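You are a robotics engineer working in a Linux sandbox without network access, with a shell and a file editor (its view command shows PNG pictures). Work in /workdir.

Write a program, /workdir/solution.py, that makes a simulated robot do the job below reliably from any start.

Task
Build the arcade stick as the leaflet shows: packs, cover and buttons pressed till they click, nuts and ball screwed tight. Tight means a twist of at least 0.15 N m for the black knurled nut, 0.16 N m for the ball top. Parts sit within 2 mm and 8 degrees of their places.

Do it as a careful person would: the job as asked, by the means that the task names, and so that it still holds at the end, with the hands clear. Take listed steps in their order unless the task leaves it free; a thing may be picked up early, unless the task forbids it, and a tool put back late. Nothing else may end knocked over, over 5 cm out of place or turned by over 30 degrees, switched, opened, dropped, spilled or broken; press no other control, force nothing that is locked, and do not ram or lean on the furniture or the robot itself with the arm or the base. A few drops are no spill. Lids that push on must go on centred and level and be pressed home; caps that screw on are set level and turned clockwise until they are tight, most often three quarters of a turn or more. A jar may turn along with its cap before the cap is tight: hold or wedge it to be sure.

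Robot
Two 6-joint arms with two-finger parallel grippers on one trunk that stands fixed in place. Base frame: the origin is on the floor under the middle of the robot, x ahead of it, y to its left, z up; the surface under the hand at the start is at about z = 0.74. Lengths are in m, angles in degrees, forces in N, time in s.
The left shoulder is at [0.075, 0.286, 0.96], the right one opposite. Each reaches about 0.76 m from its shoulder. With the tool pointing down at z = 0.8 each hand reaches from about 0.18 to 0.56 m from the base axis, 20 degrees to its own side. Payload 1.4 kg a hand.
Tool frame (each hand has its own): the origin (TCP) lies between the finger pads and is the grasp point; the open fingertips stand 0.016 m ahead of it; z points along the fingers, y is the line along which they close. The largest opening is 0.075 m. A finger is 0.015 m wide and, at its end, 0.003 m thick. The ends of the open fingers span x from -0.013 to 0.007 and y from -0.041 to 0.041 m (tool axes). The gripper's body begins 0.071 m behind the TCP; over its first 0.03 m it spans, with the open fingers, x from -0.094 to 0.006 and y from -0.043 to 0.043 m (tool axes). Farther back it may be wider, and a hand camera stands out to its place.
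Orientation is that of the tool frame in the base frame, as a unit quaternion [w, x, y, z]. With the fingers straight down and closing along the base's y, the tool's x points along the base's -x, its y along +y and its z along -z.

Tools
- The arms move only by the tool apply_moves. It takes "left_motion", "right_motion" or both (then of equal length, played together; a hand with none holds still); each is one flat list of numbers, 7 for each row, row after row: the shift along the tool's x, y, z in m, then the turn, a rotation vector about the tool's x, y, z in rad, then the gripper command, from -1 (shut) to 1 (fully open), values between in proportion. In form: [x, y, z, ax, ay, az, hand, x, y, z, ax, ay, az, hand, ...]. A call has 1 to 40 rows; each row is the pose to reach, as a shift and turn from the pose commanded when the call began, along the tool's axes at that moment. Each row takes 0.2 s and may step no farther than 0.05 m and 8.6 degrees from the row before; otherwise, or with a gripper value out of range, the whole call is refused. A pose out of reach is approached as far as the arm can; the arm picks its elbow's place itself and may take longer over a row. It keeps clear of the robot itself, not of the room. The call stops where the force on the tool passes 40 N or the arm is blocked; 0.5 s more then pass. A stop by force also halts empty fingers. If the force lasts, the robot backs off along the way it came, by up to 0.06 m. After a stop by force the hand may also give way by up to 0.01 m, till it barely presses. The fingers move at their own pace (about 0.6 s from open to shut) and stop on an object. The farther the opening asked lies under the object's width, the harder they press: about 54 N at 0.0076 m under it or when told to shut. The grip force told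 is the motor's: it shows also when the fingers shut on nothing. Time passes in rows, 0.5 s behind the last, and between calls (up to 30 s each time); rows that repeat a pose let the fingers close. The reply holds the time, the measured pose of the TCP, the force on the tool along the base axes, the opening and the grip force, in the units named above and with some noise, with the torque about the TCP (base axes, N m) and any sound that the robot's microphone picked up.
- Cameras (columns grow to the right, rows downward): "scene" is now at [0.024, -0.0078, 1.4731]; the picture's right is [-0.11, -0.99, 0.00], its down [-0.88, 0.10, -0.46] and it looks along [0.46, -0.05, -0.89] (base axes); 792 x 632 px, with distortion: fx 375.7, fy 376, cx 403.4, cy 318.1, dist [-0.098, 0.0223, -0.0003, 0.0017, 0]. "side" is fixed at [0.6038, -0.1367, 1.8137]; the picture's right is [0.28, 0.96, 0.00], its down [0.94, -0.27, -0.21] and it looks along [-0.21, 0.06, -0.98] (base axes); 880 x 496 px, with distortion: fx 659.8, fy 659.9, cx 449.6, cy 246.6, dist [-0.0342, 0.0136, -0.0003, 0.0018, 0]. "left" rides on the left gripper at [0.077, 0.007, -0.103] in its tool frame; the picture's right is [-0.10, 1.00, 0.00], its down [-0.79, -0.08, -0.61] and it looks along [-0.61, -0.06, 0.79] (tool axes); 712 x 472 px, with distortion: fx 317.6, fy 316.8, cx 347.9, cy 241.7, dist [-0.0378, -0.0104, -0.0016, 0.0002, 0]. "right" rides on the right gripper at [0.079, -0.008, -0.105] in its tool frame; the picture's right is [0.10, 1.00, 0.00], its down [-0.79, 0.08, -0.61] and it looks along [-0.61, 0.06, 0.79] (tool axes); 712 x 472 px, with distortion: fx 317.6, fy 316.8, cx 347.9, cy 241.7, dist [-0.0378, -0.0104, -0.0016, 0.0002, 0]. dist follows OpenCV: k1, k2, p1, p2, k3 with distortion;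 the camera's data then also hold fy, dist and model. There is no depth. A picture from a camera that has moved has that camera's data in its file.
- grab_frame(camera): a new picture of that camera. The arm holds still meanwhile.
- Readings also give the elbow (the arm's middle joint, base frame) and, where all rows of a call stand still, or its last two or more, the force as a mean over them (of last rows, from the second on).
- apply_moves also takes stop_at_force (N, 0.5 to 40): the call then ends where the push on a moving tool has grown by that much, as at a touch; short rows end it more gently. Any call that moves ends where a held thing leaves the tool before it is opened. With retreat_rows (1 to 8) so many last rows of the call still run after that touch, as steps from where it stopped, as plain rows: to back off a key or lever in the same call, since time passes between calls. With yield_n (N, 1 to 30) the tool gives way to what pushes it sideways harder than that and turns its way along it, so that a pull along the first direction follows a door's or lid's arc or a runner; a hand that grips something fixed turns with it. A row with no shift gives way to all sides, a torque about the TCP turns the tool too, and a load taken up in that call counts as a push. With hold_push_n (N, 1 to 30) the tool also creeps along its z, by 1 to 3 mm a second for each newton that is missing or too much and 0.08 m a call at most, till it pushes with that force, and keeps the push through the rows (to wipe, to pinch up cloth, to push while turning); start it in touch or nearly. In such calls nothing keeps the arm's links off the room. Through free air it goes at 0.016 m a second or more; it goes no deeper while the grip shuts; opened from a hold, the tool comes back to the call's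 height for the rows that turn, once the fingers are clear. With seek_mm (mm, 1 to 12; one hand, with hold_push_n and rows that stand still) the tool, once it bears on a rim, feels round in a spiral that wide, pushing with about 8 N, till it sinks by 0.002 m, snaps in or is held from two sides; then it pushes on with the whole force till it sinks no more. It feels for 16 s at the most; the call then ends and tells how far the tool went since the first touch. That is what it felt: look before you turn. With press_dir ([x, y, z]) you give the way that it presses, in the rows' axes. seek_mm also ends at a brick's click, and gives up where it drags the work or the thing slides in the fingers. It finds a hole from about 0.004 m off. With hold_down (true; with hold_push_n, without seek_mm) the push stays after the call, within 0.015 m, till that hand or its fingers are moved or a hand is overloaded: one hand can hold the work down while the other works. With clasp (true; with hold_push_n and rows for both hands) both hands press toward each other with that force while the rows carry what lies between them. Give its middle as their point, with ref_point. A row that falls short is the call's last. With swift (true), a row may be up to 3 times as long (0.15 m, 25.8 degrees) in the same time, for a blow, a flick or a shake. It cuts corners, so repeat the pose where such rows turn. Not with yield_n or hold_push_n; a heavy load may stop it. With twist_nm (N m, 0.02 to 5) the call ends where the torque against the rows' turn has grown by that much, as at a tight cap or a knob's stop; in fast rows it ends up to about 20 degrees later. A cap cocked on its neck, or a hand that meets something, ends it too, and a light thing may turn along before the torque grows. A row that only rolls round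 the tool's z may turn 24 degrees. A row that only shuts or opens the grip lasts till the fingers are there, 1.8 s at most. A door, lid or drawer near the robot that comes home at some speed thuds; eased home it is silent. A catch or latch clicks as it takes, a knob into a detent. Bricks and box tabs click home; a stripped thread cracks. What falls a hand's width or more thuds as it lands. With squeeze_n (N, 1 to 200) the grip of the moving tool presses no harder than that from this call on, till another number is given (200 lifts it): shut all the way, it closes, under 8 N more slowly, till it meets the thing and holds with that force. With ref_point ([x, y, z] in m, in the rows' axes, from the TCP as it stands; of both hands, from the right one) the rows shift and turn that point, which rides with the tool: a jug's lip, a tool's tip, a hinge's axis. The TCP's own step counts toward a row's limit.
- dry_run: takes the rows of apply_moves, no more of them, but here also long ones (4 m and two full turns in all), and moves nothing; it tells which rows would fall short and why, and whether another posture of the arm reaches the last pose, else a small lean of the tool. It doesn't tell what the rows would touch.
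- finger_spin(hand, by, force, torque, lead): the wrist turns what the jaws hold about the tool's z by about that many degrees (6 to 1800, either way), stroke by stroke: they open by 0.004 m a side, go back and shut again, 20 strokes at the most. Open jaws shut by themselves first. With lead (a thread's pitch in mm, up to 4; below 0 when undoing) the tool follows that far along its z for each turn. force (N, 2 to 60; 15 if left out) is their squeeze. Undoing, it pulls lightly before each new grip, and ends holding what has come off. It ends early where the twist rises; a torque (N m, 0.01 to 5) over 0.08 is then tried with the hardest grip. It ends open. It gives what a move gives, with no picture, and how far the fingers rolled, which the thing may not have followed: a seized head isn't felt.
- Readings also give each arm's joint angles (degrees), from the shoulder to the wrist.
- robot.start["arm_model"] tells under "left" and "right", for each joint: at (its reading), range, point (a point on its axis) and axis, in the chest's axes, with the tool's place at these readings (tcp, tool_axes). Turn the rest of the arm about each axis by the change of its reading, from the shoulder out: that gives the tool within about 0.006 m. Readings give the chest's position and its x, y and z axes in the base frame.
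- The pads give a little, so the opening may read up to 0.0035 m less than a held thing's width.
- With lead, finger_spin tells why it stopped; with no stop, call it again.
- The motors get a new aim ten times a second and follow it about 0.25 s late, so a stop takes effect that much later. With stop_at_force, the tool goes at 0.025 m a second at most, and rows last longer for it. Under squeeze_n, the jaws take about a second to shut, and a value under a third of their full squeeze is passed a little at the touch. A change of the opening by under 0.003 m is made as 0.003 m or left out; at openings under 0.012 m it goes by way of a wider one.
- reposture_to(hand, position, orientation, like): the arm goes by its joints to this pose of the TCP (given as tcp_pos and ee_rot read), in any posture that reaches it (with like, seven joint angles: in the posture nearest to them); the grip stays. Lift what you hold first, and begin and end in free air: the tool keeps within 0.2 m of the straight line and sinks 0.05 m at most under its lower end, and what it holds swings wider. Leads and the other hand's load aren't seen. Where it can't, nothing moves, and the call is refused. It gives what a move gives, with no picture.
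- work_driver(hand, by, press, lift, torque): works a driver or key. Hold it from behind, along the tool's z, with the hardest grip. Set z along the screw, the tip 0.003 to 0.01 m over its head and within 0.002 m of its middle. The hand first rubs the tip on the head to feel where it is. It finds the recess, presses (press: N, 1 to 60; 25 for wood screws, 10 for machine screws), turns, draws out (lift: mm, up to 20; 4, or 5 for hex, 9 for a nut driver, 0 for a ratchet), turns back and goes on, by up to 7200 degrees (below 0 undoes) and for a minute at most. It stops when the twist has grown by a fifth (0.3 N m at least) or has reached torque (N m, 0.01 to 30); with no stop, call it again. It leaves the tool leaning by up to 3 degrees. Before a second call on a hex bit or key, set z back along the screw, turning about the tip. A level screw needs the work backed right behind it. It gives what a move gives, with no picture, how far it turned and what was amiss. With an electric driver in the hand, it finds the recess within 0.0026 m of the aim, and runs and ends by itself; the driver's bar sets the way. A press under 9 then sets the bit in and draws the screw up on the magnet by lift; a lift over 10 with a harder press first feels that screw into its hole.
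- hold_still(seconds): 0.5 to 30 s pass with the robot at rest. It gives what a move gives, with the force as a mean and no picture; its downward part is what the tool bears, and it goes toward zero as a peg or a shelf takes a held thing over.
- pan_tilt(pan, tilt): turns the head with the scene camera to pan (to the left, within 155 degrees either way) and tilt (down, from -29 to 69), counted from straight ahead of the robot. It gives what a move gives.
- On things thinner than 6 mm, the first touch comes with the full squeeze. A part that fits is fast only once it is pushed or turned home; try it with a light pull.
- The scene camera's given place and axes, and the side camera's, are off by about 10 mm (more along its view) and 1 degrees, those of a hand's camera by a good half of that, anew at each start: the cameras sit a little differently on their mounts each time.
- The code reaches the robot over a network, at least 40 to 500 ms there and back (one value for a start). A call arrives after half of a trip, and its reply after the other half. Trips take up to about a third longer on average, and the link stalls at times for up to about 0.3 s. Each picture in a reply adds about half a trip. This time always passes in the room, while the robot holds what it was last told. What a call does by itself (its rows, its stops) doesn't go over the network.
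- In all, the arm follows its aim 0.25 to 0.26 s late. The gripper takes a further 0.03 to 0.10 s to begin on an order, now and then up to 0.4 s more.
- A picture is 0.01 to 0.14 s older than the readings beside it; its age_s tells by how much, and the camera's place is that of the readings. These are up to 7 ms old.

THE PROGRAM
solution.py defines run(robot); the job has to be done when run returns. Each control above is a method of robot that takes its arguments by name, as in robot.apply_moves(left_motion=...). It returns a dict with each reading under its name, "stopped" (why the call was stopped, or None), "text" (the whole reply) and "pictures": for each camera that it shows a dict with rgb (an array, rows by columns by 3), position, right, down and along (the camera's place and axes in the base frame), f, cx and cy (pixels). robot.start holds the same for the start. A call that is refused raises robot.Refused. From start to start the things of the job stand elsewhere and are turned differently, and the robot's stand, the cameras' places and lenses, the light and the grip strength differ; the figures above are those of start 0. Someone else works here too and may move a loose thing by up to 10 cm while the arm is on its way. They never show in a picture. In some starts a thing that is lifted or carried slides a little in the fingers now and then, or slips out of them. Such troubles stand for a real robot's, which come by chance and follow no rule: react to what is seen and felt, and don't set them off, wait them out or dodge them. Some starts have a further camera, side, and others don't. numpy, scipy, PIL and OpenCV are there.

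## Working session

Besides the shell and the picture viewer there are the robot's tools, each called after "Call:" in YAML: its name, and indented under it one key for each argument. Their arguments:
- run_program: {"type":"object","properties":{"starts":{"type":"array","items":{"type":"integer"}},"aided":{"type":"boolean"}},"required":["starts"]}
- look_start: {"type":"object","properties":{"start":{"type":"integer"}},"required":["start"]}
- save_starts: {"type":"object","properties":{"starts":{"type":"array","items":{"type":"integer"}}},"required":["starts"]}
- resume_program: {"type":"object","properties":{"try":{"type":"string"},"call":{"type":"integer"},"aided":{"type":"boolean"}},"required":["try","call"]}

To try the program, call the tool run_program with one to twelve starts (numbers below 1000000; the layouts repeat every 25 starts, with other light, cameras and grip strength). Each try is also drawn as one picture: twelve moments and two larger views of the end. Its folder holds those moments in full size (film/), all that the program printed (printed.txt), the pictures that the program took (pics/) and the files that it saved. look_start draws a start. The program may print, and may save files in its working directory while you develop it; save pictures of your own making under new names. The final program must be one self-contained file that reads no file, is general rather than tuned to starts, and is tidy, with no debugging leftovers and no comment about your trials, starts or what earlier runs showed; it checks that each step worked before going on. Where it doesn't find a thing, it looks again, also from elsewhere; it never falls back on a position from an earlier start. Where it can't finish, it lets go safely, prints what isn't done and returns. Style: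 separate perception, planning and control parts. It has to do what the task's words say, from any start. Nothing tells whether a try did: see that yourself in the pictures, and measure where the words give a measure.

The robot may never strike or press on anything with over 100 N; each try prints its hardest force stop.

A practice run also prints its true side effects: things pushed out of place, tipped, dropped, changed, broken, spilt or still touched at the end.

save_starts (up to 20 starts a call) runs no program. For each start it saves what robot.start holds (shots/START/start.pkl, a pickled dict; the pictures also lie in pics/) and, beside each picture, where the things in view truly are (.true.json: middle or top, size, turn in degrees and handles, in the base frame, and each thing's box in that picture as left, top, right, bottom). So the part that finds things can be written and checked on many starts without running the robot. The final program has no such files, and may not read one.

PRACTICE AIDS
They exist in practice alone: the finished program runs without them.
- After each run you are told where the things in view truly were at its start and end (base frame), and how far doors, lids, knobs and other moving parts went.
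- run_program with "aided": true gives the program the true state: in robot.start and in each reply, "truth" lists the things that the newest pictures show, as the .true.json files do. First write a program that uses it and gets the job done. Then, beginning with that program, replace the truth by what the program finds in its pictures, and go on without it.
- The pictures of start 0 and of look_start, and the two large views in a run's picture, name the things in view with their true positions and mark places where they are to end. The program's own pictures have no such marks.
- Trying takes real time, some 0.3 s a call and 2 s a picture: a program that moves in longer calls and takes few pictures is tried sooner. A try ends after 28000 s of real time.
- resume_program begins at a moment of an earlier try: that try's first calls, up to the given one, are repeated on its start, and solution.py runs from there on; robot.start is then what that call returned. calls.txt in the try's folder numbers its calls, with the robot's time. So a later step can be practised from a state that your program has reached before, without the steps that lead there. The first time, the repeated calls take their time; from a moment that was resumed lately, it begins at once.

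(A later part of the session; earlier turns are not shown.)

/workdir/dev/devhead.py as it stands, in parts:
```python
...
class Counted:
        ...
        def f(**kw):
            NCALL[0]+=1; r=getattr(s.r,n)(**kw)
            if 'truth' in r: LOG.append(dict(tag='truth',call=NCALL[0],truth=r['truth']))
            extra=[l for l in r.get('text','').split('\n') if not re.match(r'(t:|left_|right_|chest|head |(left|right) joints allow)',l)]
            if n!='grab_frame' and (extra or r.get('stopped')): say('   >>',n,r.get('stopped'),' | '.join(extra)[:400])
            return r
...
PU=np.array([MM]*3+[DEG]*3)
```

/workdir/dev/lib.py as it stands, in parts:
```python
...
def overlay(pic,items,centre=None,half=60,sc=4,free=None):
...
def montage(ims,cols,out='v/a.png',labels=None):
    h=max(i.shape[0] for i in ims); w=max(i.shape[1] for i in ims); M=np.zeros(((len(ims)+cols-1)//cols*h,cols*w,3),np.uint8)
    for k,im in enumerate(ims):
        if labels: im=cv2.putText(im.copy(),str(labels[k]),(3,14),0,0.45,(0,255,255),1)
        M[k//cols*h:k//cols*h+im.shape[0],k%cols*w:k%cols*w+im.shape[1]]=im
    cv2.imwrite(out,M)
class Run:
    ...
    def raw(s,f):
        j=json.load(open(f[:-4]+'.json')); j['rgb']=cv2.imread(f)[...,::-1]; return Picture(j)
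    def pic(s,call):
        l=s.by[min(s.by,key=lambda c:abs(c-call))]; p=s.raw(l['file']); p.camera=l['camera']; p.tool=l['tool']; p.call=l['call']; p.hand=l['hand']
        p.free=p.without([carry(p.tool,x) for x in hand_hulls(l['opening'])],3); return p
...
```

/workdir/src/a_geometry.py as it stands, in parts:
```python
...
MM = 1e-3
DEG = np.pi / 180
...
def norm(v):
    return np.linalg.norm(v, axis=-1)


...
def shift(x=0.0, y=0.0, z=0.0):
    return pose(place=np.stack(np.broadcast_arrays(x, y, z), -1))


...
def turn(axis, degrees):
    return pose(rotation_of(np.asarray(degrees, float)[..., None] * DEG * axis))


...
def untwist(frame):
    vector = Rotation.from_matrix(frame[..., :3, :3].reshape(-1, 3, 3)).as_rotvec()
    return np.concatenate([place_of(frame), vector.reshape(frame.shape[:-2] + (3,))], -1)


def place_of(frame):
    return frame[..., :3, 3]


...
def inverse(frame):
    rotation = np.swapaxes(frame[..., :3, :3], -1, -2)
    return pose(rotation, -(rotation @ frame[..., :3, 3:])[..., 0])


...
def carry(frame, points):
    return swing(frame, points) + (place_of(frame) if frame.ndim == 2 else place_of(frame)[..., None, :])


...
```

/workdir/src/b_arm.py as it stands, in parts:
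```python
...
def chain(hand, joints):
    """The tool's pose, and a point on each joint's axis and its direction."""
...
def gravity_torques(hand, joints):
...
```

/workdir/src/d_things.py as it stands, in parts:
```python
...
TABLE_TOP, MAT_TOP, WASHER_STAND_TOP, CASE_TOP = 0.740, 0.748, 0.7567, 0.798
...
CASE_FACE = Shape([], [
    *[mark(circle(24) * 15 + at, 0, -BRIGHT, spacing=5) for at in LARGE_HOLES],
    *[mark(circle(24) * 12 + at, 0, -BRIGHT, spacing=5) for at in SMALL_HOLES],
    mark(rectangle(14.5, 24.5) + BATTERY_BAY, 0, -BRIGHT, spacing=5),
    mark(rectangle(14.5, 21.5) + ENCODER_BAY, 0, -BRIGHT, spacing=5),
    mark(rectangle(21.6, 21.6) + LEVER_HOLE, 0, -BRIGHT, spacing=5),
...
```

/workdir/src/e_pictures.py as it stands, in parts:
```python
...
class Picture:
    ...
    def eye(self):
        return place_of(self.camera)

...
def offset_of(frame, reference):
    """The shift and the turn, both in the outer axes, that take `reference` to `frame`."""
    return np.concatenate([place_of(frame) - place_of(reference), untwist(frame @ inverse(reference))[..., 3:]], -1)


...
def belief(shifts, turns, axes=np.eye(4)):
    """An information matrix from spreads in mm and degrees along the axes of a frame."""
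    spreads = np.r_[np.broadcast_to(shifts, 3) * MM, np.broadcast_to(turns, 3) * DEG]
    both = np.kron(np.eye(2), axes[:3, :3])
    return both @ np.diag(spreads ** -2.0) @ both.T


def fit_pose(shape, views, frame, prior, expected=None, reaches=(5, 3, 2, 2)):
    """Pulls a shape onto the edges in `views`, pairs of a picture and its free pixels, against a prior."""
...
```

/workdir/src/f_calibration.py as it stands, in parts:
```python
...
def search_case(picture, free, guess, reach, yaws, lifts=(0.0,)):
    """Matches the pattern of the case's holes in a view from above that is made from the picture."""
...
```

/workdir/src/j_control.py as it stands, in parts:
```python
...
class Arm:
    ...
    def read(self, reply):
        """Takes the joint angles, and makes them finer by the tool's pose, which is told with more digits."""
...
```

View /workdir/v/a.png

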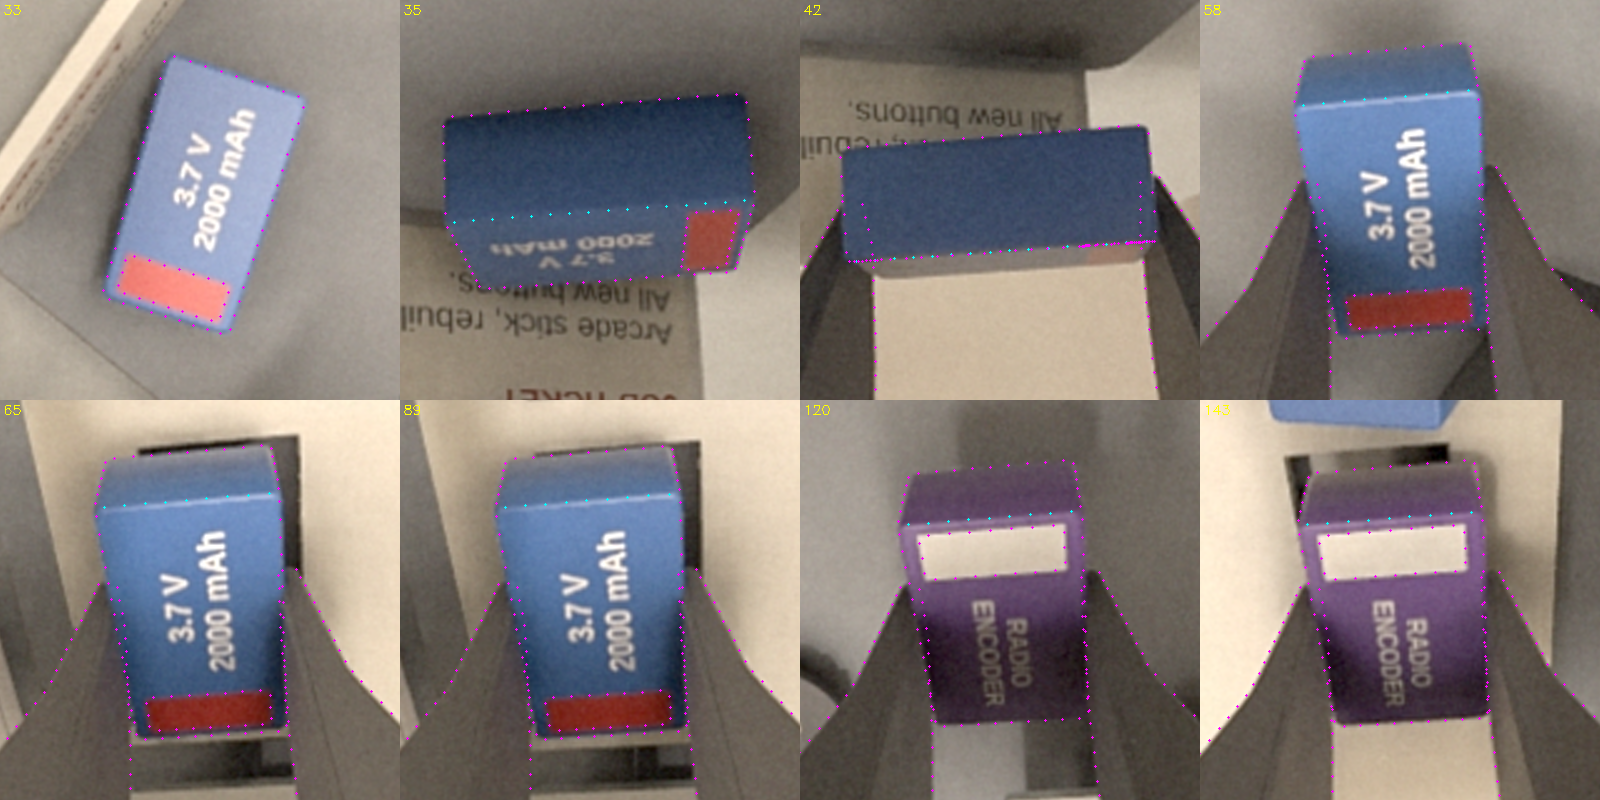

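```bash
cd /workdir && cat > /tmp/t.py <<'E'
exec(open('dev/lib.py').read())
R=Run('009'); PU=np.array([MM]*3+[DEG]*3)
# case frame used in the run: refit from the scene picture
p=R.raw(R.scenes[0]); g=search_case(p,p.free,shift(.475,0,CASE_TOP),0.2,range(-6,7,3)); f=fit_pose(CASE_FACE,[(p,p.free)],g,belief(15,1),reaches=(3,2,2))
case=shift(*place_of(f.frame)[:2],CASE_TOP)@turn(Z,np.arctan2(f.frame[1,0],f.frame[0,0])/DEG); print(case)
last=None
for l in R.L:
    if l['tag']=='fit': last=l; inh=inverse(R.by[l['call']]['tool'])@l['frame']
    if l['tag']=='say' and l['text'].startswith(('lowered','swung','lined')): txt=l['text']; print('   ',txt)
    if l['tag']=='look' and l['call'] in (68,92,134,146,185,205,257,295,319,347,358,380,410,450,502,555):
        fr=inverse(case)@l['tool']@inh; key=last['kind'].split()[0]
        tr=[t for x in R.L if x['tag']=='truth' and x['call']==l['call'] for t in x['truth'] if key in t['name']]
        tr=min(tr,key=lambda t:norm(np.array(t['centre'])-place_of(l['tool'])))
        print(l['call'],last['kind'],'cam',place_of(fr)*1000,'truth',(np.array(tr['centre'])-[.401,.11,.798])*1000,tr['tilt'],'cam-pred',offset_of(l['camera']@inverse(l['camera'])@l['tool'],l['predicted']@inverse(l['camera'])@l['tool'])/PU)
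E
python3 /tmp/t.py
```

```text
[[ 1.    0.    0.    0.41]
 [-0.    1.    0.    0.12]
 [ 0.    0.    1.    0.8 ]
 [ 0.    0.    0.    1.  ]]
    lined up [ 0.2  -0.27 -0.   -0.42  0.   -0.57]
    swung [ 1.01 -0.27 -0.52 -0.51  0.04 -0.42] [-2.0, 0.3, 4.1]
    lowered [ 1.35  0.02  7.88 -0.34  0.01 -0.01] [0.3, 1.5, 7.3]
68 battery pack cam [ 64.75 100.71   9.09] truth [ 65. 101.   9.] 1 cam-pred [-0.22  0.06  1.38  0.03  0.06  0.  ]
    lined up [-1.32  0.49 -0.    0.42  0.44 -0.22]
    lined up [ 0.94  0.58 -0.    0.74 -0.2  -0.13]
    lined up [ 1.18  0.03 -0.    0.39 -0.26 -0.18]
    swung [ 0.71  0.03 -1.21  0.37  0.01 -0.04] [-2.3, 0.1, 2.7]
    lowered [ 0.74 -0.26  7.18  0.24 -0.13 -0.07] [0.9, -0.2, 7.6]
92 battery pack cam [ 64.32 101.29   8.49] truth [ 64. 101.   8.] 1 cam-pred [-0.03 -0.23  1.24  0.02  0.03 -0.  ]
    lined up [ 0.76 -0.82 -0.    0.01 -0.29 -0.23]
    lined up [-0.24  0.01 -0.    0.03 -0.35  0.07]
    swung [-1.53  0.12 -1.87  0.22  0.09  0.07] [-2.5, -0.7, 0.7]
    lowered [-2.78 -0.76  5.65  0.13  0.34 -0.02] [-1.0, -1.0, 3.9]
134 encoder cam [61.83 48.03  6.75] truth [62. 48.  7.] 0 cam-pred [-0.09 -0.38  0.9  -0.02  0.04  0.01]
    lined up [ 0.06  1.47 -0.   -0.09 -0.09  0.14]
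    lined up [-0.25 -0.4  -0.   -0.44  0.11  0.07]
    swung [ 0.68 -0.36 -0.78 -0.59  0.02  0.14] [-0.8, 0.5, 4.2]
    lowered [ 0.51 -0.17  7.86  0.12 -0.25 -0.06] [1.4, -0.7, 6.4]
146 encoder cam [64.66 48.25  8.8 ] truth [65. 48.  8.] 1 cam-pred [-0.02  0.38  1.05  0.02  0.03  0.04]
    lined up [ 0.04 -0.21 -0.    0.16 -0.1   0.02]
    swung [-1.01 -0.38 -2.96  0.35  0.31 -0.05] [-2.7, 0.7, 2.0]
    lowered [-0.44 -0.52  4.74  0.28  0.08 -0.08] [1.1, -0.4, 6.8]
185 bay cover cam [63.57 77.5  12.8 ] truth [64. 77. 13.] 0 cam-pred [-0.15  0.13  0.85  0.01  0.07  0.01]
    lined up [-0.6   0.12 -0.   -0.17  0.1  -0.07]
    lined up [-0.01 -0.9  -0.   -0.48  0.05 -0.04]
    lined up [ 0.34  0.89 -0.    0.03 -0.19  0.07]
    swung [ 0.05  1.96 -3.24  0.17  0.08  0.19] [-0.4, 0.4, 1.8]
    lowered [-0.08  0.18  4.79  0.   -0.03  0.12] [0.6, 0.9, 5.4]
205 bay cover cam [64.18 78.35 12.72] truth [64. 78. 13.] 0 cam-pred [-0.1   0.64  0.99  0.03  0.08  0.01]
    lined up [ 1.79 -0.06 -0.   -0.03 -0.7  -0.08]
    lined up [ 0.72 -0.57 -0.    0.05 -0.3  -0.21]
    lined up [ 2.62 -0.8  -0.   -0.09 -0.84 -0.15]
    swung [-0.95 -0.56 -7.89  0.23  0.35 -0.26] [-0.3, -0.2, -0.9]
    lowered [-1.03 -0.96 -0.18  0.13  0.27 -0.18] [1.6, -0.6, 5.9]
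257 lever unit cam [-28.43  91.77   8.92] truth [-29.  92.   8.] 0 cam-pred [0.46 0.36 0.03 0.09 0.04 0.02]
    lined up [ 0.93  1.04 -0.    0.26 -0.57 -0.53]
    lined up [ 0.53  1.07 -0.    0.02 -0.63 -0.96]
    lined up [ 0.1   0.11 -0.    0.13 -0.49 -1.26]
    swung [-0.63  0.07 -1.57  0.14 -0.26 -1.29] [-1.9, 0.4, 4.3]
    lowered [-0.35  0.72  7.03  0.08 -0.16 -0.37] [-0.7, 1.1, 4.3]
295 nut cam [14.42 90.54 16.74] truth [14. 90. 19.] 1 cam-pred [0. 0. 0. 0. 0. 0.]
    lined up [-0.09 -0.05 -0.   -0.2  -0.13  0.19]
    swung [-1.46 -0.56 -2.26  0.03  0.44  0.15] [-1.6, -1.4, 4.1]
    lowered [-1.12  0.08  6.33  0.04  0.41  0.17] [-1.1, -1.8, 4.9]
319 nut cam [-69.4   93.33  16.24] truth [-69.  93.  17.] 1 cam-pred [0. 0. 0. 0. 0. 0.]
    lined up [ 0.19  0.3  -0.    0.43  0.01 -0.71]
    swung [-0.08  0.61 -2.46  0.65  0.67 -0.56] [-1.4, 0.5, 2.6]
    lowered [-1.8   0.64 19.4   0.41 -0.12  0.13] [-1.8, -1.9, 18.4]
347 sleeve cam [-27.58  92.74  38.43] truth [-27.  95.  41.] 13 cam-pred [-0.43 -0.89  1.57 -0.19  0.01 -0.02]
    lined up [-0.22  0.11 -0.   -0.32  0.08 -0.09]
    swung [-2.54  1.84 -8.47  0.3   1.43 -0.  ] [-1.6, 0.8, -0.4]
    lowered [-0.99  1.44 17.93  1.28 -0.14  0.04] [-2.5, -2.5, 15.3]
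358 sleeve cam [-27.62  92.77  36.66] truth [-27.  95.  40.] 12 cam-pred [-0.67 -1.17  1.29 -0.18  0.02 -0.1 ]
    lined up [-0.37 -0.09 -0.   -0.01 -0.02 -0.12]
    swung [-2.49  0.85 -6.74  0.17  1.06 -0.2 ] [-0.9, -0.6, 0.5]
    lowered [-1.23 -0.59 12.91 -0.02  0.33 -0.06] [1.2, -0.3, 5.4]
380 dust washer cam [-30.1   91.44  17.94] truth [-29.  92.  29.] 39 cam-pred [-0.36  0.48  0.69  0.04  0.09  0.12]
    lined up [-1.74 -0.02 -0.    0.01  0.18 -0.45]
    lined up [-0.15 -0.15 -0.    0.13 -0.17 -0.53]
    swung [-1.41 -0.57 -2.26  0.13  0.39 -0.71] [-1.4, 0.1, 3.2]
    lowered [-1.47 -0.57  6.85  0.15  0.31 -0.24] [1.4, -1.4, 7.4]
410 ball top cam [-27.87  92.46  56.87] truth [-27.  93.  58.] 0 cam-pred [-0.36 -0.21  0.2  -0.02  0.05  0.03]
    lined up [ 0.71 -0.95 -0.   -0.17  0.07 -0.34]
    lined up [ 0.49 -0.54 -0.    0.03  0.42  0.04]
    lined up [ 2.72  1.07 -0.    0.13 -0.42  0.38]
    swung [ 0.47  1.   -5.32  0.09  0.25  0.43] [-1.4, 0.2, 0.6]
    lowered [0.11 1.12 8.7  0.26 0.08 0.24] [4.5, 2.4, 0.7]
450 white button cam [ 61.7  -45.13   1.83] truth [ 62. -45.   2.] 0 cam-pred [ 0.43 -0.77  0.27 -0.08 -0.07  0.01]
    lined up [ 1.31  1.24 -0.    0.09 -0.56  0.22]
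    lined up [ 0.63  1.02 -0.    0.15 -0.73  0.04]
    lined up [ 0.03  0.37 -0.    0.11 -0.07 -0.7 ]
    swung [ 0.67  1.11 -2.27  0.06  0.02 -0.68] [5.3, 1.4, 5.4]
    lowered [ 0.81  0.53  7.63 -0.02 -0.04 -0.31] [0.4, 1.3, 2.4]
502 orange button cam [ 61.42 -81.87   1.08] truth [ 62. -82.   1.] 1 cam-pred [-0.85  0.85  0.27  0.05  0.04  0.08]
    lined up [-1.11 -0.48 -0.   -0.33  0.03  0.15]
    lined up [ 1.71  0.04 -0.   -0.23 -0.55 -0.3 ]
    lined up [ 0.32 -0.   -0.   -0.17 -0.21 -0.34]
    swung [ 0.12 -0.02 -2.55 -0.21 -0.14 -0.38] [0.1, -0.8, 1.0]
    lowered [ 0.73  0.14  8.88  0.15 -0.15 -0.23] [0.2, 1.1, 0.9]
555 white button cam [  61.54 -119.14    2.17] truth [  62. -118.    3.] 3 cam-pred [-0.52  0.68  0.13  0.05 -0.    0.05]
```

```bash
cd /workdir && cat > /tmp/t.py <<'E'
exec(open('dev/lib.py').read())
R=Run('009'); PU=np.array([MM]*3+[DEG]*3)
for l in R.L:
    if l['tag']=='play':
        pl=l
        if 58<l['call']<68 or 120<l['call']<134 or 235<l['call']<257: print(l['call'],len(l['aims']),'q-aim',l['joints']-l['aims'][-1],'q',l['joints'])
    if l['tag']=='line_up' and (58<l['call']<68 or 120<l['call']<134 or 235<l['call']<257): print('      miss',l['miss']/PU)
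    if l['tag']=='look' and (58<l['call']<70 or 120<l['call']<136 or 235<l['call']<258): print('  look',l['call'],'dq',l['joints']-pl['joints'],'travel',l['travel'],'corr',offset_of(l['camera'],l['predicted'])/PU, l['seen'] and l['seen'][2:])
E
python3 /tmp/t.py
```

```text
59 14 q-aim [ 0.2  -0.72 -0.49  0.36  0.44 -0.28] q [ 6.44 32.38 92.56 51.9  90.52 99.29]
  look 60 dq [ 0.35  0.4  -0.56  0.18  0.06  0.38] travel [-1.    1.    1.   -1.   -0.05  1.  ] corr [-0.51  0.4   0.66  0.09  0.04 -0.02] (np.float64(0.8933379879384769), 118)
61 16 q-aim [0.06 0.04 0.3  0.25 0.13 0.07] q [ 6.18 33.73 95.49 47.58 90.03 99.69]
      miss [-2.09  1.19 -0.    0.13  0.29  0.2 ]
62 14 q-aim [ 0.05  0.07 -0.    0.04  0.2  -0.19] q [ 6.16 33.76 95.18 47.09 89.94 99.31]
      miss [ 1.29  0.6  -0.   -0.02 -0.29 -0.17]
63 14 q-aim [-0.1   0.01  0.3  -0.17  0.16  0.03] q [ 6.02 33.69 95.49 47.2  89.87 99.5 ]
      miss [-0.36  1.6  -0.   -0.07 -0.05  0.17]
64 14 q-aim [ 0.04  0.05 -0.1   0.35  0.29 -0.15] q [ 6.15 33.74 95.09 47.37 89.69 99.19]
      miss [ 0.25 -0.06 -0.   -0.24 -0.01 -0.28]
  look 65 dq [ 0.23  0.33 -0.56  0.25 -0.02  0.27] travel [ 0.12 -0.12  0.47  0.53  0.43  0.17] corr [-0.45  0.24  0.13  0.04  0.06 -0.01] (np.float64(0.9037387745310266), 107)
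66 9 q-aim [-0.   -1.63 -0.32  0.37  0.19 -0.04] q [ 6.11 35.29 94.87 47.39 89.59 99.29]
67 5 q-aim [-0.32 -1.52 -1.67  2.1  -0.85 -0.61] q [ 6.27 35.31 94.95 47.22 89.81 99.78]
  look 68 dq [ 0.31  0.31 -0.53  0.24  0.05  0.33] travel [ 1.  1.  1. -1.  1.  1.] corr [-0.12  0.01  1.35  0.03  0.06  0.  ] (np.float64(0.8933060976438626), 108)
121 12 q-aim [ 0.26 -0.33 -0.41  0.23 -0.12  0.15] q [ 25.59  41.08  78.38  57.6   90.89 -60.98]
  look 122 dq [-0.22  0.33 -0.58  0.25  0.01 -0.22] travel [ 1.    1.    1.   -1.   -0.05  1.  ] corr [-0.68 -0.94  0.1  -0.01  0.1  -0.03] (np.float64(0.9205599241067811), 223)
123 16 q-aim [ 0.03  0.33  0.17 -0.14 -0.09 -0.16] q [ 25.38  42.13  81.02  53.51  90.99 -61.18]
      miss [-0.34 -1.47 -0.   -0.17 -0.07 -0.27]
124 14 q-aim [ 0.07  0.31 -0.13  0.18  0.11 -0.06] q [ 25.42  42.11  80.71  53.7   91.56 -60.99]
      miss [ 0.57 -0.16 -0.    0.39 -0.21 -0.11]
125 14 q-aim [-0.02  0.32  0.06 -0.03 -0.05  0.08] q [ 25.33  42.12  80.91  53.77  91.49 -60.81]
      miss [-0.57  0.81 -0.    0.4  -0.03  0.17]
126 14 q-aim [0.04 0.25 0.24 0.   0.07 0.06] q [ 25.39  42.05  81.09  53.62  91.4  -60.91]
      miss [-0.87  0.12 -0.    0.28 -0.07  0.  ]
127 14 q-aim [-0.06  0.2   0.4  -0.3  -0.04 -0.07] q [ 25.29  42.    81.24  53.14  91.44 -60.97]
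      miss [ 0.9   0.3  -0.    0.13 -0.47  0.04]
128 14 q-aim [ 0.1   0.26  0.25 -0.08 -0.08 -0.09] q [ 25.45  42.06  81.09  53.22  91.16 -61.1 ]
  look 129 dq [-0.25  0.34 -0.54  0.15 -0.02 -0.21] travel [ 0.12 -0.12  0.47  0.53  0.43  0.17] corr [-0.23  0.26  0.17  0.04  0.09  0.04] (np.float64(0.9272424652299356), 180)
      miss [ 0.76 -0.82 -0.    0.01 -0.29 -0.23]
130 14 q-aim [-0.03  0.17  0.54 -0.29 -0.18 -0.11] q [ 25.32  41.97  81.38  53.11  91.12 -60.99]
      miss [ 0.2   0.27 -0.   -0.02 -0.26  0.  ]
  look 131 dq [-0.21  0.41 -0.69  0.3   0.   -0.19] travel [ 0.12 -0.12  0.47  0.53  0.43  0.17] corr [-0.59 -0.07 -0.22  0.02  0.06 -0.02] (np.float64(0.9281623762307156), 179)
132 9 q-aim [ 0.02 -1.41  0.35 -0.   -0.2  -0.07] q [ 25.37  43.11  81.2   53.4   91.1  -60.95]
133 4 q-aim [ 0.36 -1.6  -0.9   1.79  0.43  0.6 ] q [ 25.39  43.24  81.32  53.28  90.82 -60.99]
  look 134 dq [-0.26  0.3  -0.53  0.21 -0.01 -0.22] travel [-0.55  1.    1.   -1.   -0.73 -1.  ] corr [-0.03 -0.35  0.87 -0.02  0.04  0.01] (np.float64(0.9228208880359097), 155)
236 16 q-aim [ 0.11  0.61  0.05 -0.2   0.09  0.09] q [ 15.99  23.58 103.62  49.62  90.91  19.67]
      miss [ 0.93 -1.46 -0.   -0.03 -0.31 -0.1 ]
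237 14 q-aim [-0.16  0.57  0.18 -0.45 -0.06 -0.06] q [ 15.72  23.54 103.75  49.43  91.17  19.7 ]
      miss [ 2.08  0.77 -0.    0.17 -0.56  0.2 ]
238 14 q-aim [-0.02  0.59  0.58 -0.55  0.08 -0.05] q [ 15.86  23.56 104.16  49.19  90.88  19.46]
      miss [ 0.72 -0.67 -0.   -0.14 -0.58 -0.19]
239 14 q-aim [-0.09  0.55  0.52 -0.37  0.08 -0.07] q [ 15.79  23.52 104.09  48.99  91.1   19.57]
      miss [ 2.49  0.09 -0.    0.   -0.89 -0.  ]
240 14 q-aim [-0.13  0.53  0.55 -0.44 -0.01 -0.18] q [ 15.75  23.5  104.13  48.99  90.89  19.39]
      miss [ 2.14 -0.32 -0.   -0.19 -0.82 -0.14]
241 14 q-aim [ 0.05  0.59  0.44 -0.26  0.02 -0.05] q [ 15.93  23.55 104.01  49.12  90.87  19.48]
  look 242 dq [-0.01  0.11 -0.02 -0.1   0.03  0.09] travel [ 0.12 -0.12  0.47  0.53  0.43  0.17] corr [0.23 0.3  0.03 0.03 0.03 0.06] (np.float64(0.9066357242155596), 364)
      miss [ 1.79 -0.06 -0.   -0.03 -0.7  -0.08]
243 14 q-aim [ 0.11  0.52  0.42 -0.36  0.12 -0.05] q [ 15.99  23.49 103.99  49.09  90.89  19.51]
      miss [ 2.   -0.4  -0.   -0.02 -0.75 -0.11]
244 14 q-aim [-0.12  0.49  0.4  -0.42  0.03 -0.11] q [ 15.76  23.46 103.98  49.05  90.89  19.5 ]
      miss [ 2.67  0.77 -0.   -0.03 -0.8   0.12]
245 14 q-aim [-0.08  0.53  0.32 -0.28  0.1   0.04] q [ 15.8   23.5  103.89  49.19  90.59  19.43]
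      miss [ 1.92 -0.44 -0.   -0.28 -0.58 -0.01]
246 14 q-aim [-0.07  0.53  0.3  -0.26  0.02 -0.06] q [ 15.81  23.5  103.87  49.29  90.59  19.38]
      miss [ 1.49 -0.32 -0.   -0.25 -0.48 -0.06]
247 14 q-aim [-0.04  0.54  0.21 -0.12  0.   -0.04] q [ 15.84  23.5  103.78  49.45  90.58  19.39]
  look 248 dq [-0.01  0.09 -0.04 -0.03  0.05  0.06] travel [ 0.12 -0.12  0.47  0.53  0.43  0.17] corr [-0.01  0.06 -0.06  0.07  0.06 -0.02] (np.float64(0.9030642903785813), 368)
      miss [ 0.72 -0.57 -0.    0.05 -0.3  -0.21]
249 14 q-aim [ 0.    0.51  0.22 -0.29  0.   -0.08] q [ 15.88  23.48 103.8   49.32  90.71  19.51]
      miss [ 1.38 -0.58 -0.    0.14 -0.47 -0.13]
250 14 q-aim [-0.02  0.49  0.23 -0.37  0.07 -0.04] q [ 15.85  23.46 103.81  49.24  90.85  19.6 ]
      miss [ 2.   -0.08 -0.    0.24 -0.61 -0.01]
251 14 q-aim [-0.03  0.47  0.25 -0.26  0.11  0.09] q [ 15.85  23.44 103.83  49.34  90.84  19.7 ]
      miss [ 1.36  0.06 -0.    0.27 -0.49  0.09]
252 14 q-aim [-0.1   0.43  0.37 -0.46  0.04 -0.15] q [ 15.78  23.4  103.94  49.11  90.75  19.46]
      miss [ 2.02  0.07 -0.    0.13 -0.67 -0.08]
253 14 q-aim [-0.15  0.48  0.31 -0.42  0.02 -0.14] q [ 15.73  23.45 103.88  49.04  90.63  19.39]
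  look 254 dq [ 0.03  0.06 -0.06  0.04  0.03  0.03] travel [ 0.12 -0.12  0.47  0.53  0.43  0.17] corr [-0.03 -0.28 -0.29  0.04  0.07 -0.06] (np.float64(0.9099557238577513), 367)
255 9 q-aim [-0.03 -0.71  0.52 -0.72  0.01 -0.14] q [ 15.85  25.72 104.1   48.75  90.61  19.4 ]
256 10 q-aim [ 0.33 -1.17 -1.04  1.39  0.5  -0.12] q [ 15.74  27.5  106.09  44.78  90.5   19.51]
  look 257 dq [-0.02  0.05  0.01 -0.02  0.01  0.05] travel [-1.    1.    1.   -1.   -0.04  0.17] corr [0.53 0.17 0.1  0.09 0.04 0.02] (np.float64(0.9144193538807115), 309)
```

```bash
cd /workdir && cat > /tmp/t.py <<'E'
exec(open('dev/lib.py').read())
R=Run('009'); PU=np.array([MM]*3+[DEG]*3); A=[];b=[];rv=[]
for l in R.L:
    if l['tag']=='play': pl=l
    if l['tag']=='look' and l['hand']=='left' and pl['hand']=='left':
        T=chain('left',pl['joints'])[0]; A.append(np.c_[T[:3,:3],np.eye(3)]); b.append(place_of(l['told'])-place_of(T)); rv.append(untwist(inverse(T)@l['told'])[3:]/DEG)
A=np.vstack(A); b=np.concatenate(b); x=np.linalg.lstsq(A,b,rcond=None)[0]; print(x*1000,(A@x-b).std()*1000,np.std(rv,0))
x=np.linalg.lstsq(A[:,:3],b,rcond=None)[0]; print(x*1000,(A[:,:3]@x-b).std()*1000)
for l in R.L:
    if l['tag']=='truth' and l['call'] in (295,299,319,323,347,361,380,383,396,410,414,420): print(l['call'],[(t['name'][-6:],t['centre'],t['yaw'],t['tilt']) for t in l['truth'] if any(k in t['name'] for k in('nut','ball','washer','sleeve')) and t['centre'][2]>.79])
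ims=[];lab=[]
for c in (292,295,299,316,319,323,347,361,380,383,410,414):
    p=R.pic(c); ims.append(overlay(p,[],centre=carry(p.tool,np.array([0,0,.03])),half=80,sc=2.5)); lab.append(p.call)
montage(ims,4,labels=lab)
E
python3 /tmp/t.py; grep -n "^29[4-7] \|^4[01][0-9] " runs/009_start1/calls.txt | cut -d: -f2 | tr '\n' ';'
```

```text
[  79.21    7.73 -104.7     1.75   -0.6     0.52] 0.1780873763187323 [0.05 0.03 0.04]
[  78.69    7.85 -105.14] 0.9726808948046222
295 [('ed nut', [0.415, 0.2, 0.817], 79.0, 1)]
299 [('ed nut', [0.415, 0.202, 0.812], 62.0, 0)]
319 [('ed nut', [0.332, 0.203, 0.815], 1.0, 1), ('ed nut', [0.415, 0.202, 0.812], 62.0, 0)]
323 [('ed nut', [0.331, 0.202, 0.812], -154.0, 0), ('ed nut', [0.415, 0.202, 0.812], 62.0, 0)]
347 [('sleeve', [0.374, 0.205, 0.839], -27.0, 13), ('ed nut', [0.331, 0.202, 0.812], -154.0, 0), ('ed nut', [0.415, 0.202, 0.812], 62.0, 0)]
361 [('sleeve', [0.374, 0.202, 0.815], -37.0, 0), ('ed nut', [0.331, 0.202, 0.812], -154.0, 0), ('ed nut', [0.415, 0.202, 0.812], 62.0, 0)]
380 [('sleeve', [0.374, 0.202, 0.815], -37.0, 0), ('washer', [0.372, 0.202, 0.827], -4.0, 39), ('ed nut', [0.331, 0.202, 0.812], -154.0, 0), ('ed nut', [0.415, 0.202, 0.812], 62.0, 0)]
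383 [('sleeve', [0.374, 0.202, 0.816], -36.0, 0), ('washer', [0.372, 0.202, 0.827], -4.0, 39), ('ed nut', [0.331, 0.202, 0.812], -154.0, 0), ('ed nut', [0.415, 0.202, 0.812], 62.0, 0)]
396 [('sleeve', [0.374, 0.202, 0.816], -36.0, 0), ('washer', [0.372, 0.202, 0.827], -4.0, 39), ('ed nut', [0.331, 0.202, 0.812], -154.0, 0), ('ed nut', [0.415, 0.202, 0.812], 62.0, 0), ('ll top', [0.376, 0.205, 0.877], 150.0, 1)]
410 [('sleeve', [0.374, 0.203, 0.815], -38.0, 0), ('washer', [0.373, 0.203, 0.827], -5.0, 33), ('ed nut', [0.331, 0.202, 0.812], -154.0, 0), ('ed nut', [0.415, 0.202, 0.812], 61.0, 0), ('ll top', [0.374, 0.203, 0.856], 149.0, 0)]
414 [('sleeve', [0.375, 0.202, 0.815], -38.0, 0), ('washer', [0.374, 0.202, 0.827], -3.0, 33), ('ed nut', [0.332, 0.202, 0.812], -154.0, 0), ('ed nut', [0.416, 0.202, 0.812], 61.0, 0), ('ll top', [0.374, 0.202, 0.855], -96.0, 0)]
420 [('sleeve', [0.375, 0.202, 0.815], -38.0, 0), ('washer', [0.374, 0.202, 0.827], -3.0, 33), ('ed nut', [0.332, 0.202, 0.812], -154.0, 0), ('ed nut', [0.416, 0.202, 0.812], 61.0, 0), ('ll top', [0.374, 0.202, 0.855], -96.0, 0)]
294 615.5 s apply_moves;295 615.5 s grab_frame;296 682.8 s finger_spin;297 685.0 s apply_moves;400 926.9 s apply_moves;401 930.3 s apply_moves;402 933.7 s apply_moves;403 933.8 s grab_frame;404 937.3 s apply_moves;405 940.8 s apply_moves;406 944.2 s apply_moves;407 944.3 s grab_frame;408 946.8 s apply_moves;409 948.0 s apply_moves;410 948.1 s grab_frame;411 1022.4 s finger_spin;412 1024.2 s apply_moves;413 1026.0 s apply_moves;414 1026.1 s grab_frame;415 1027.2 s reposture_to;416 1031.4 s apply_moves;417 1034.4 s apply_moves;418 1034.5 s grab_frame;419 1036.7 s apply_moves;
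```

View /workdir/v/a.png

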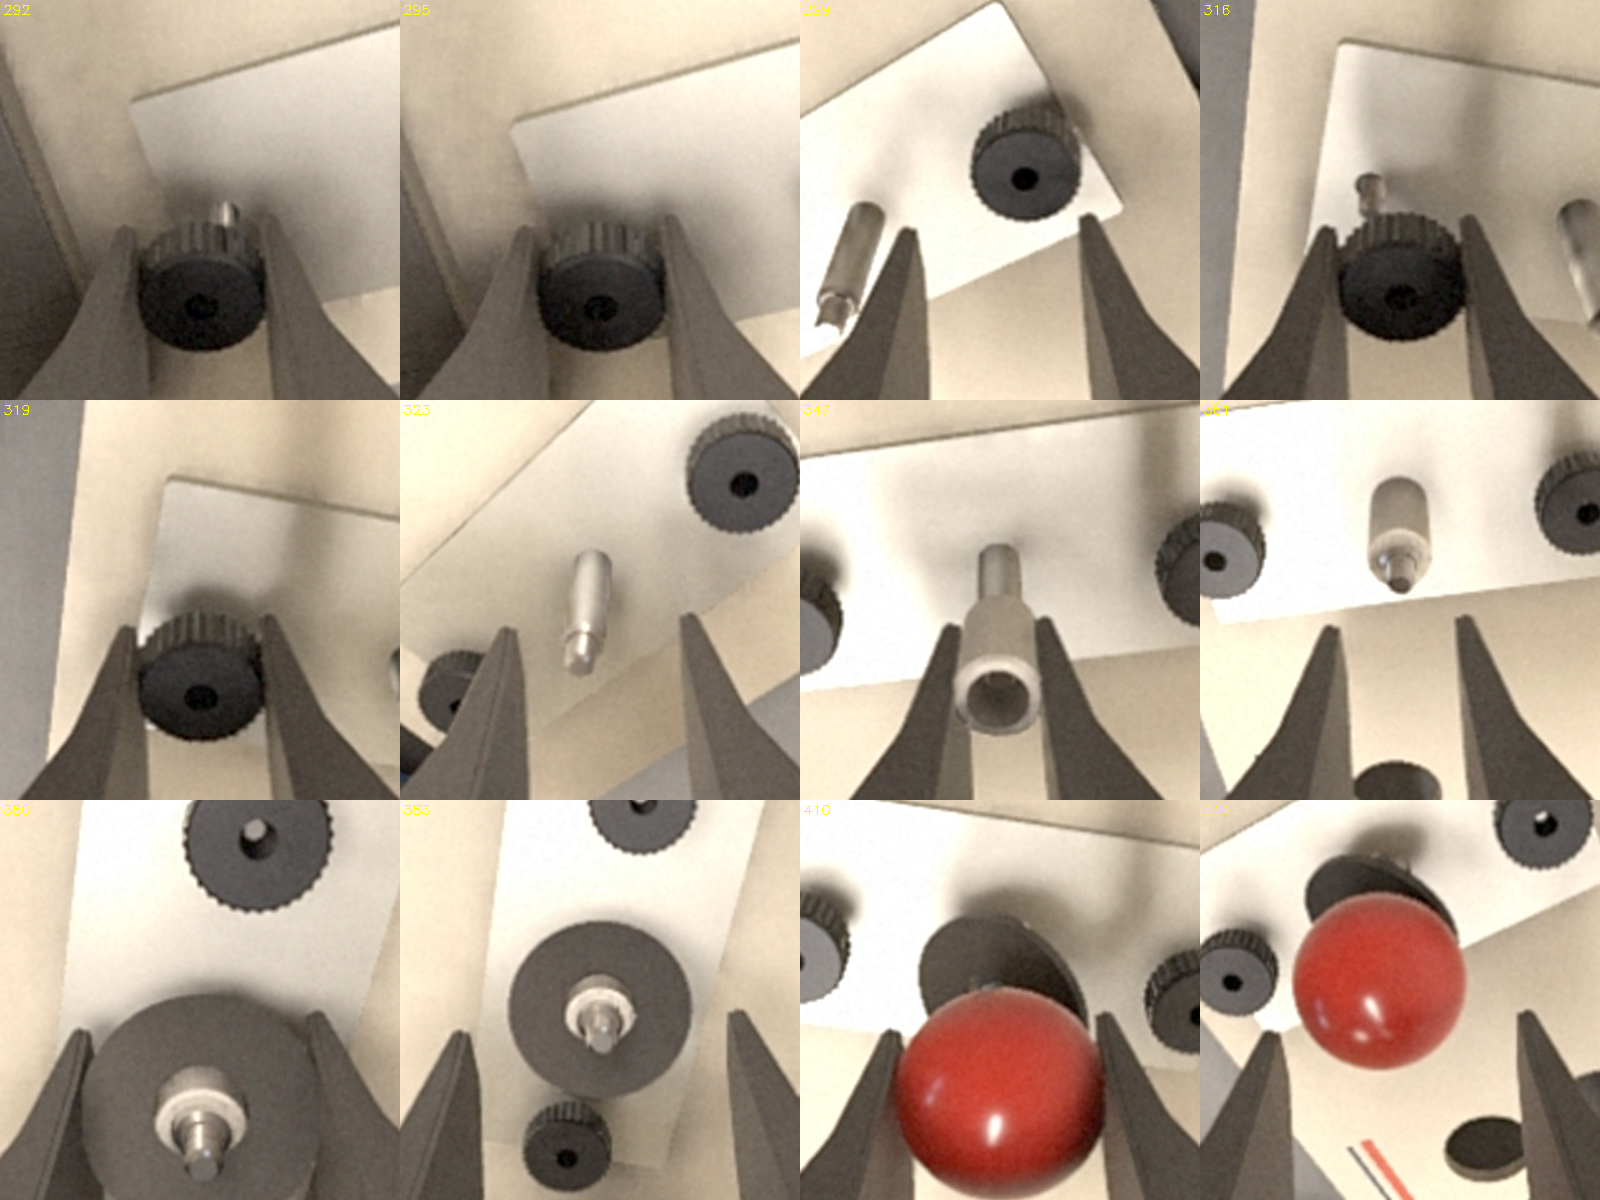

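```bash
cd /workdir && cat > /tmp/t.py <<'E'
exec(open('dev/lib.py').read())
R=Run('009'); prev={}; rows=[]
L=R.L
for i,l in enumerate(L):
    if l['tag'] in('play','find_aim'):
        h=l['hand']
        nxt=L[i+1]['text'] if L[i+1]['tag']=='say' else ''
        if h in prev and l['tag']=='play' and not l['stopped'] and not any(k in nxt for k in('press','lowered','swung','released','>>')):
            A=np.vstack([prev[h]['aims'][-1],l['aims']]); d=np.diff(A,axis=0)
            for j in range(6):
                nz=d[:,j][abs(d[:,j])>1e-3]
                if len(nz)==0: continue
                k=len(nz)-1
                while k>0 and nz[k-1]*nz[-1]>0: k-=1
                run=nz[k:].sum(); moved_=l['joints'][j]-prev[h]['joints'][j]
                if abs(run)>2.5 and len(nz)-k>=3: rows.append((j,h=='left',np.sign(run),abs(nz[-1]),l['joints'][j]-A[-1,j],gravity_torques(h,l['joints'])[j]))
        prev[h]=l
r=np.array(rows,float)
for j in range(6):
  for hand in (1,0):
    for sg in (1,-1):
        t=''
        for lo,hi in ((0,.7),(.7,1.5),(1.5,3),(3,20)):
            m=(r[:,0]==j)&(r[:,1]==hand)&(r[:,2]==sg)&(r[:,3]>lo)&(r[:,3]<=hi)
            t+='  %5.2f+-%.2f(%2d)'%(r[m,4].mean(),r[m,4].std(),m.sum()) if m.sum() else ' '*17
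        m=(r[:,0]==j)&(r[:,1]==hand)&(r[:,2]==sg)
        if m.sum()>5: t+=' slope vs load %.3f load %.2f'%(np.polyfit(abs(r[m,5])+1e-6*np.random.rand(m.sum()),r[m,4],1)[0] if r[m,5].std()>.01 else 0,r[m,5].mean())
        if m.sum(): print(j+1,'LR'[1-hand],'%+d'%sg,t)
E
python3 /tmp/t.py
```

```text
Traceback (most recent call last):
  File "/tmp/t.py", line 7, in <module>
    nxt=L[i+1]['text'] if L[i+1]['tag']=='say' else ''
                          ~^^^^^
IndexError: list index out of range
```

```bash
cd /workdir && sed -i "s/^L=R.L/L=R.L+[{'tag':''}]/" /tmp/t.py && python3 /tmp/t.py; cp /tmp/t.py dev/t_fric.py
```

```text
1 L +1                    -0.24+-0.04( 4)  -0.14+-0.18( 3)  -0.07+-0.22( 9) slope vs load 0.000 load 0.00
1 L -1    0.39+-0.00( 1)   0.37+-0.00( 1)   0.26+-0.07( 5)   0.19+-0.22(13) slope vs load 0.000 load 0.00
1 R +1   -0.32+-0.16( 2)  -0.26+-0.00( 1)  -0.26+-0.10( 4)  -0.11+-0.12( 3) slope vs load 0.000 load 0.00
1 R -1    0.44+-0.00( 1)                                     0.19+-0.31( 6) slope vs load 0.000 load 0.00
2 L +1   -0.93+-0.67(15)  -0.68+-0.27(10)  -0.69+-0.35( 9)  -0.65+-0.21( 4) slope vs load -0.078 load 7.97
2 L -1    1.06+-0.34(19)   1.15+-0.41( 9)   0.90+-0.31( 5)   0.89+-0.31( 2) slope vs load 0.067 load 7.64
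2 R +1   -0.73+-0.23( 5)  -1.23+-0.00( 1)  -0.38+-0.00( 1)  -1.44+-0.63( 2) slope vs load -0.165 load 9.27
2 R -1    1.13+-0.09( 2)   0.88+-0.16( 4)   0.94+-0.15( 3)   0.99+-0.12( 3) slope vs load 0.017 load 8.31
3 L +1   -1.00+-0.87( 5)   0.20+-0.01( 2)  -0.29+-0.24( 6)  -0.57+-0.44(10) slope vs load -0.234 load 4.20
3 L -1    0.46+-0.26( 8)   0.69+-0.40(17)   0.32+-0.32( 2)   0.39+-0.68( 3) slope vs load 0.277 load 4.47
3 R +1   -0.71+-0.54( 4)  -0.62+-0.00( 1)  -0.31+-0.40( 3)  -0.66+-0.29( 5) slope vs load -0.024 load 4.49
3 R -1    0.65+-0.00( 1)   0.98+-0.37( 5)   1.14+-0.25( 3)   1.61+-1.11( 3) slope vs load 0.417 load 4.82
4 L +1   -0.61+-0.45( 2)  -0.72+-0.28(15)  -0.54+-0.62(15)  -0.36+-0.05( 2) slope vs load 0.002 load 0.05
4 L -1    1.32+-1.11( 9)   0.65+-0.28(15)   0.51+-0.34( 4)   0.55+-0.41(14) slope vs load -0.373 load 0.15
4 R +1   -0.71+-0.00( 1)  -0.75+-0.10( 4)  -0.60+-0.41( 8)                  slope vs load -0.591 load -0.03
4 R -1    0.94+-0.62( 7)   0.59+-0.15( 3)   0.54+-0.03( 2)   0.73+-0.10( 4) slope vs load -1.043 load -0.08
5 L +1   -0.68+-0.10( 5)  -0.66+-0.02( 3)  -0.76+-0.10( 3)  -0.56+-0.04( 2) slope vs load 0.014 load -0.15
5 L -1    0.56+-0.06( 2)   0.57+-0.12( 5)   0.59+-0.04( 2)   0.29+-0.00( 1) slope vs load 0.254 load 0.13
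5 R +1   -0.58+-0.00( 1)  -0.57+-0.11( 4)                   -0.56+-0.00( 1) slope vs load -0.098 load -0.07
5 R -1    0.50+-0.03( 4)   0.84+-0.00( 1)   0.65+-0.10( 3)   0.49+-0.00( 1) slope vs load -0.031 load 0.18
6 L +1   -0.36+-0.33( 2)  -0.22+-0.05( 3)  -0.16+-0.24( 4)  -0.31+-0.20(13) slope vs load 0.000 load 0.00
6 L -1    0.32+-0.00( 1)                    0.01+-0.00( 1)   0.47+-0.20(11) slope vs load 1.692 load 0.00
6 R +1                                                      -0.36+-0.15( 9) slope vs load -5.477 load -0.01
6 R -1                                      0.53+-0.36( 2)   0.38+-0.25( 7) slope vs load -13.058 load -0.00
```

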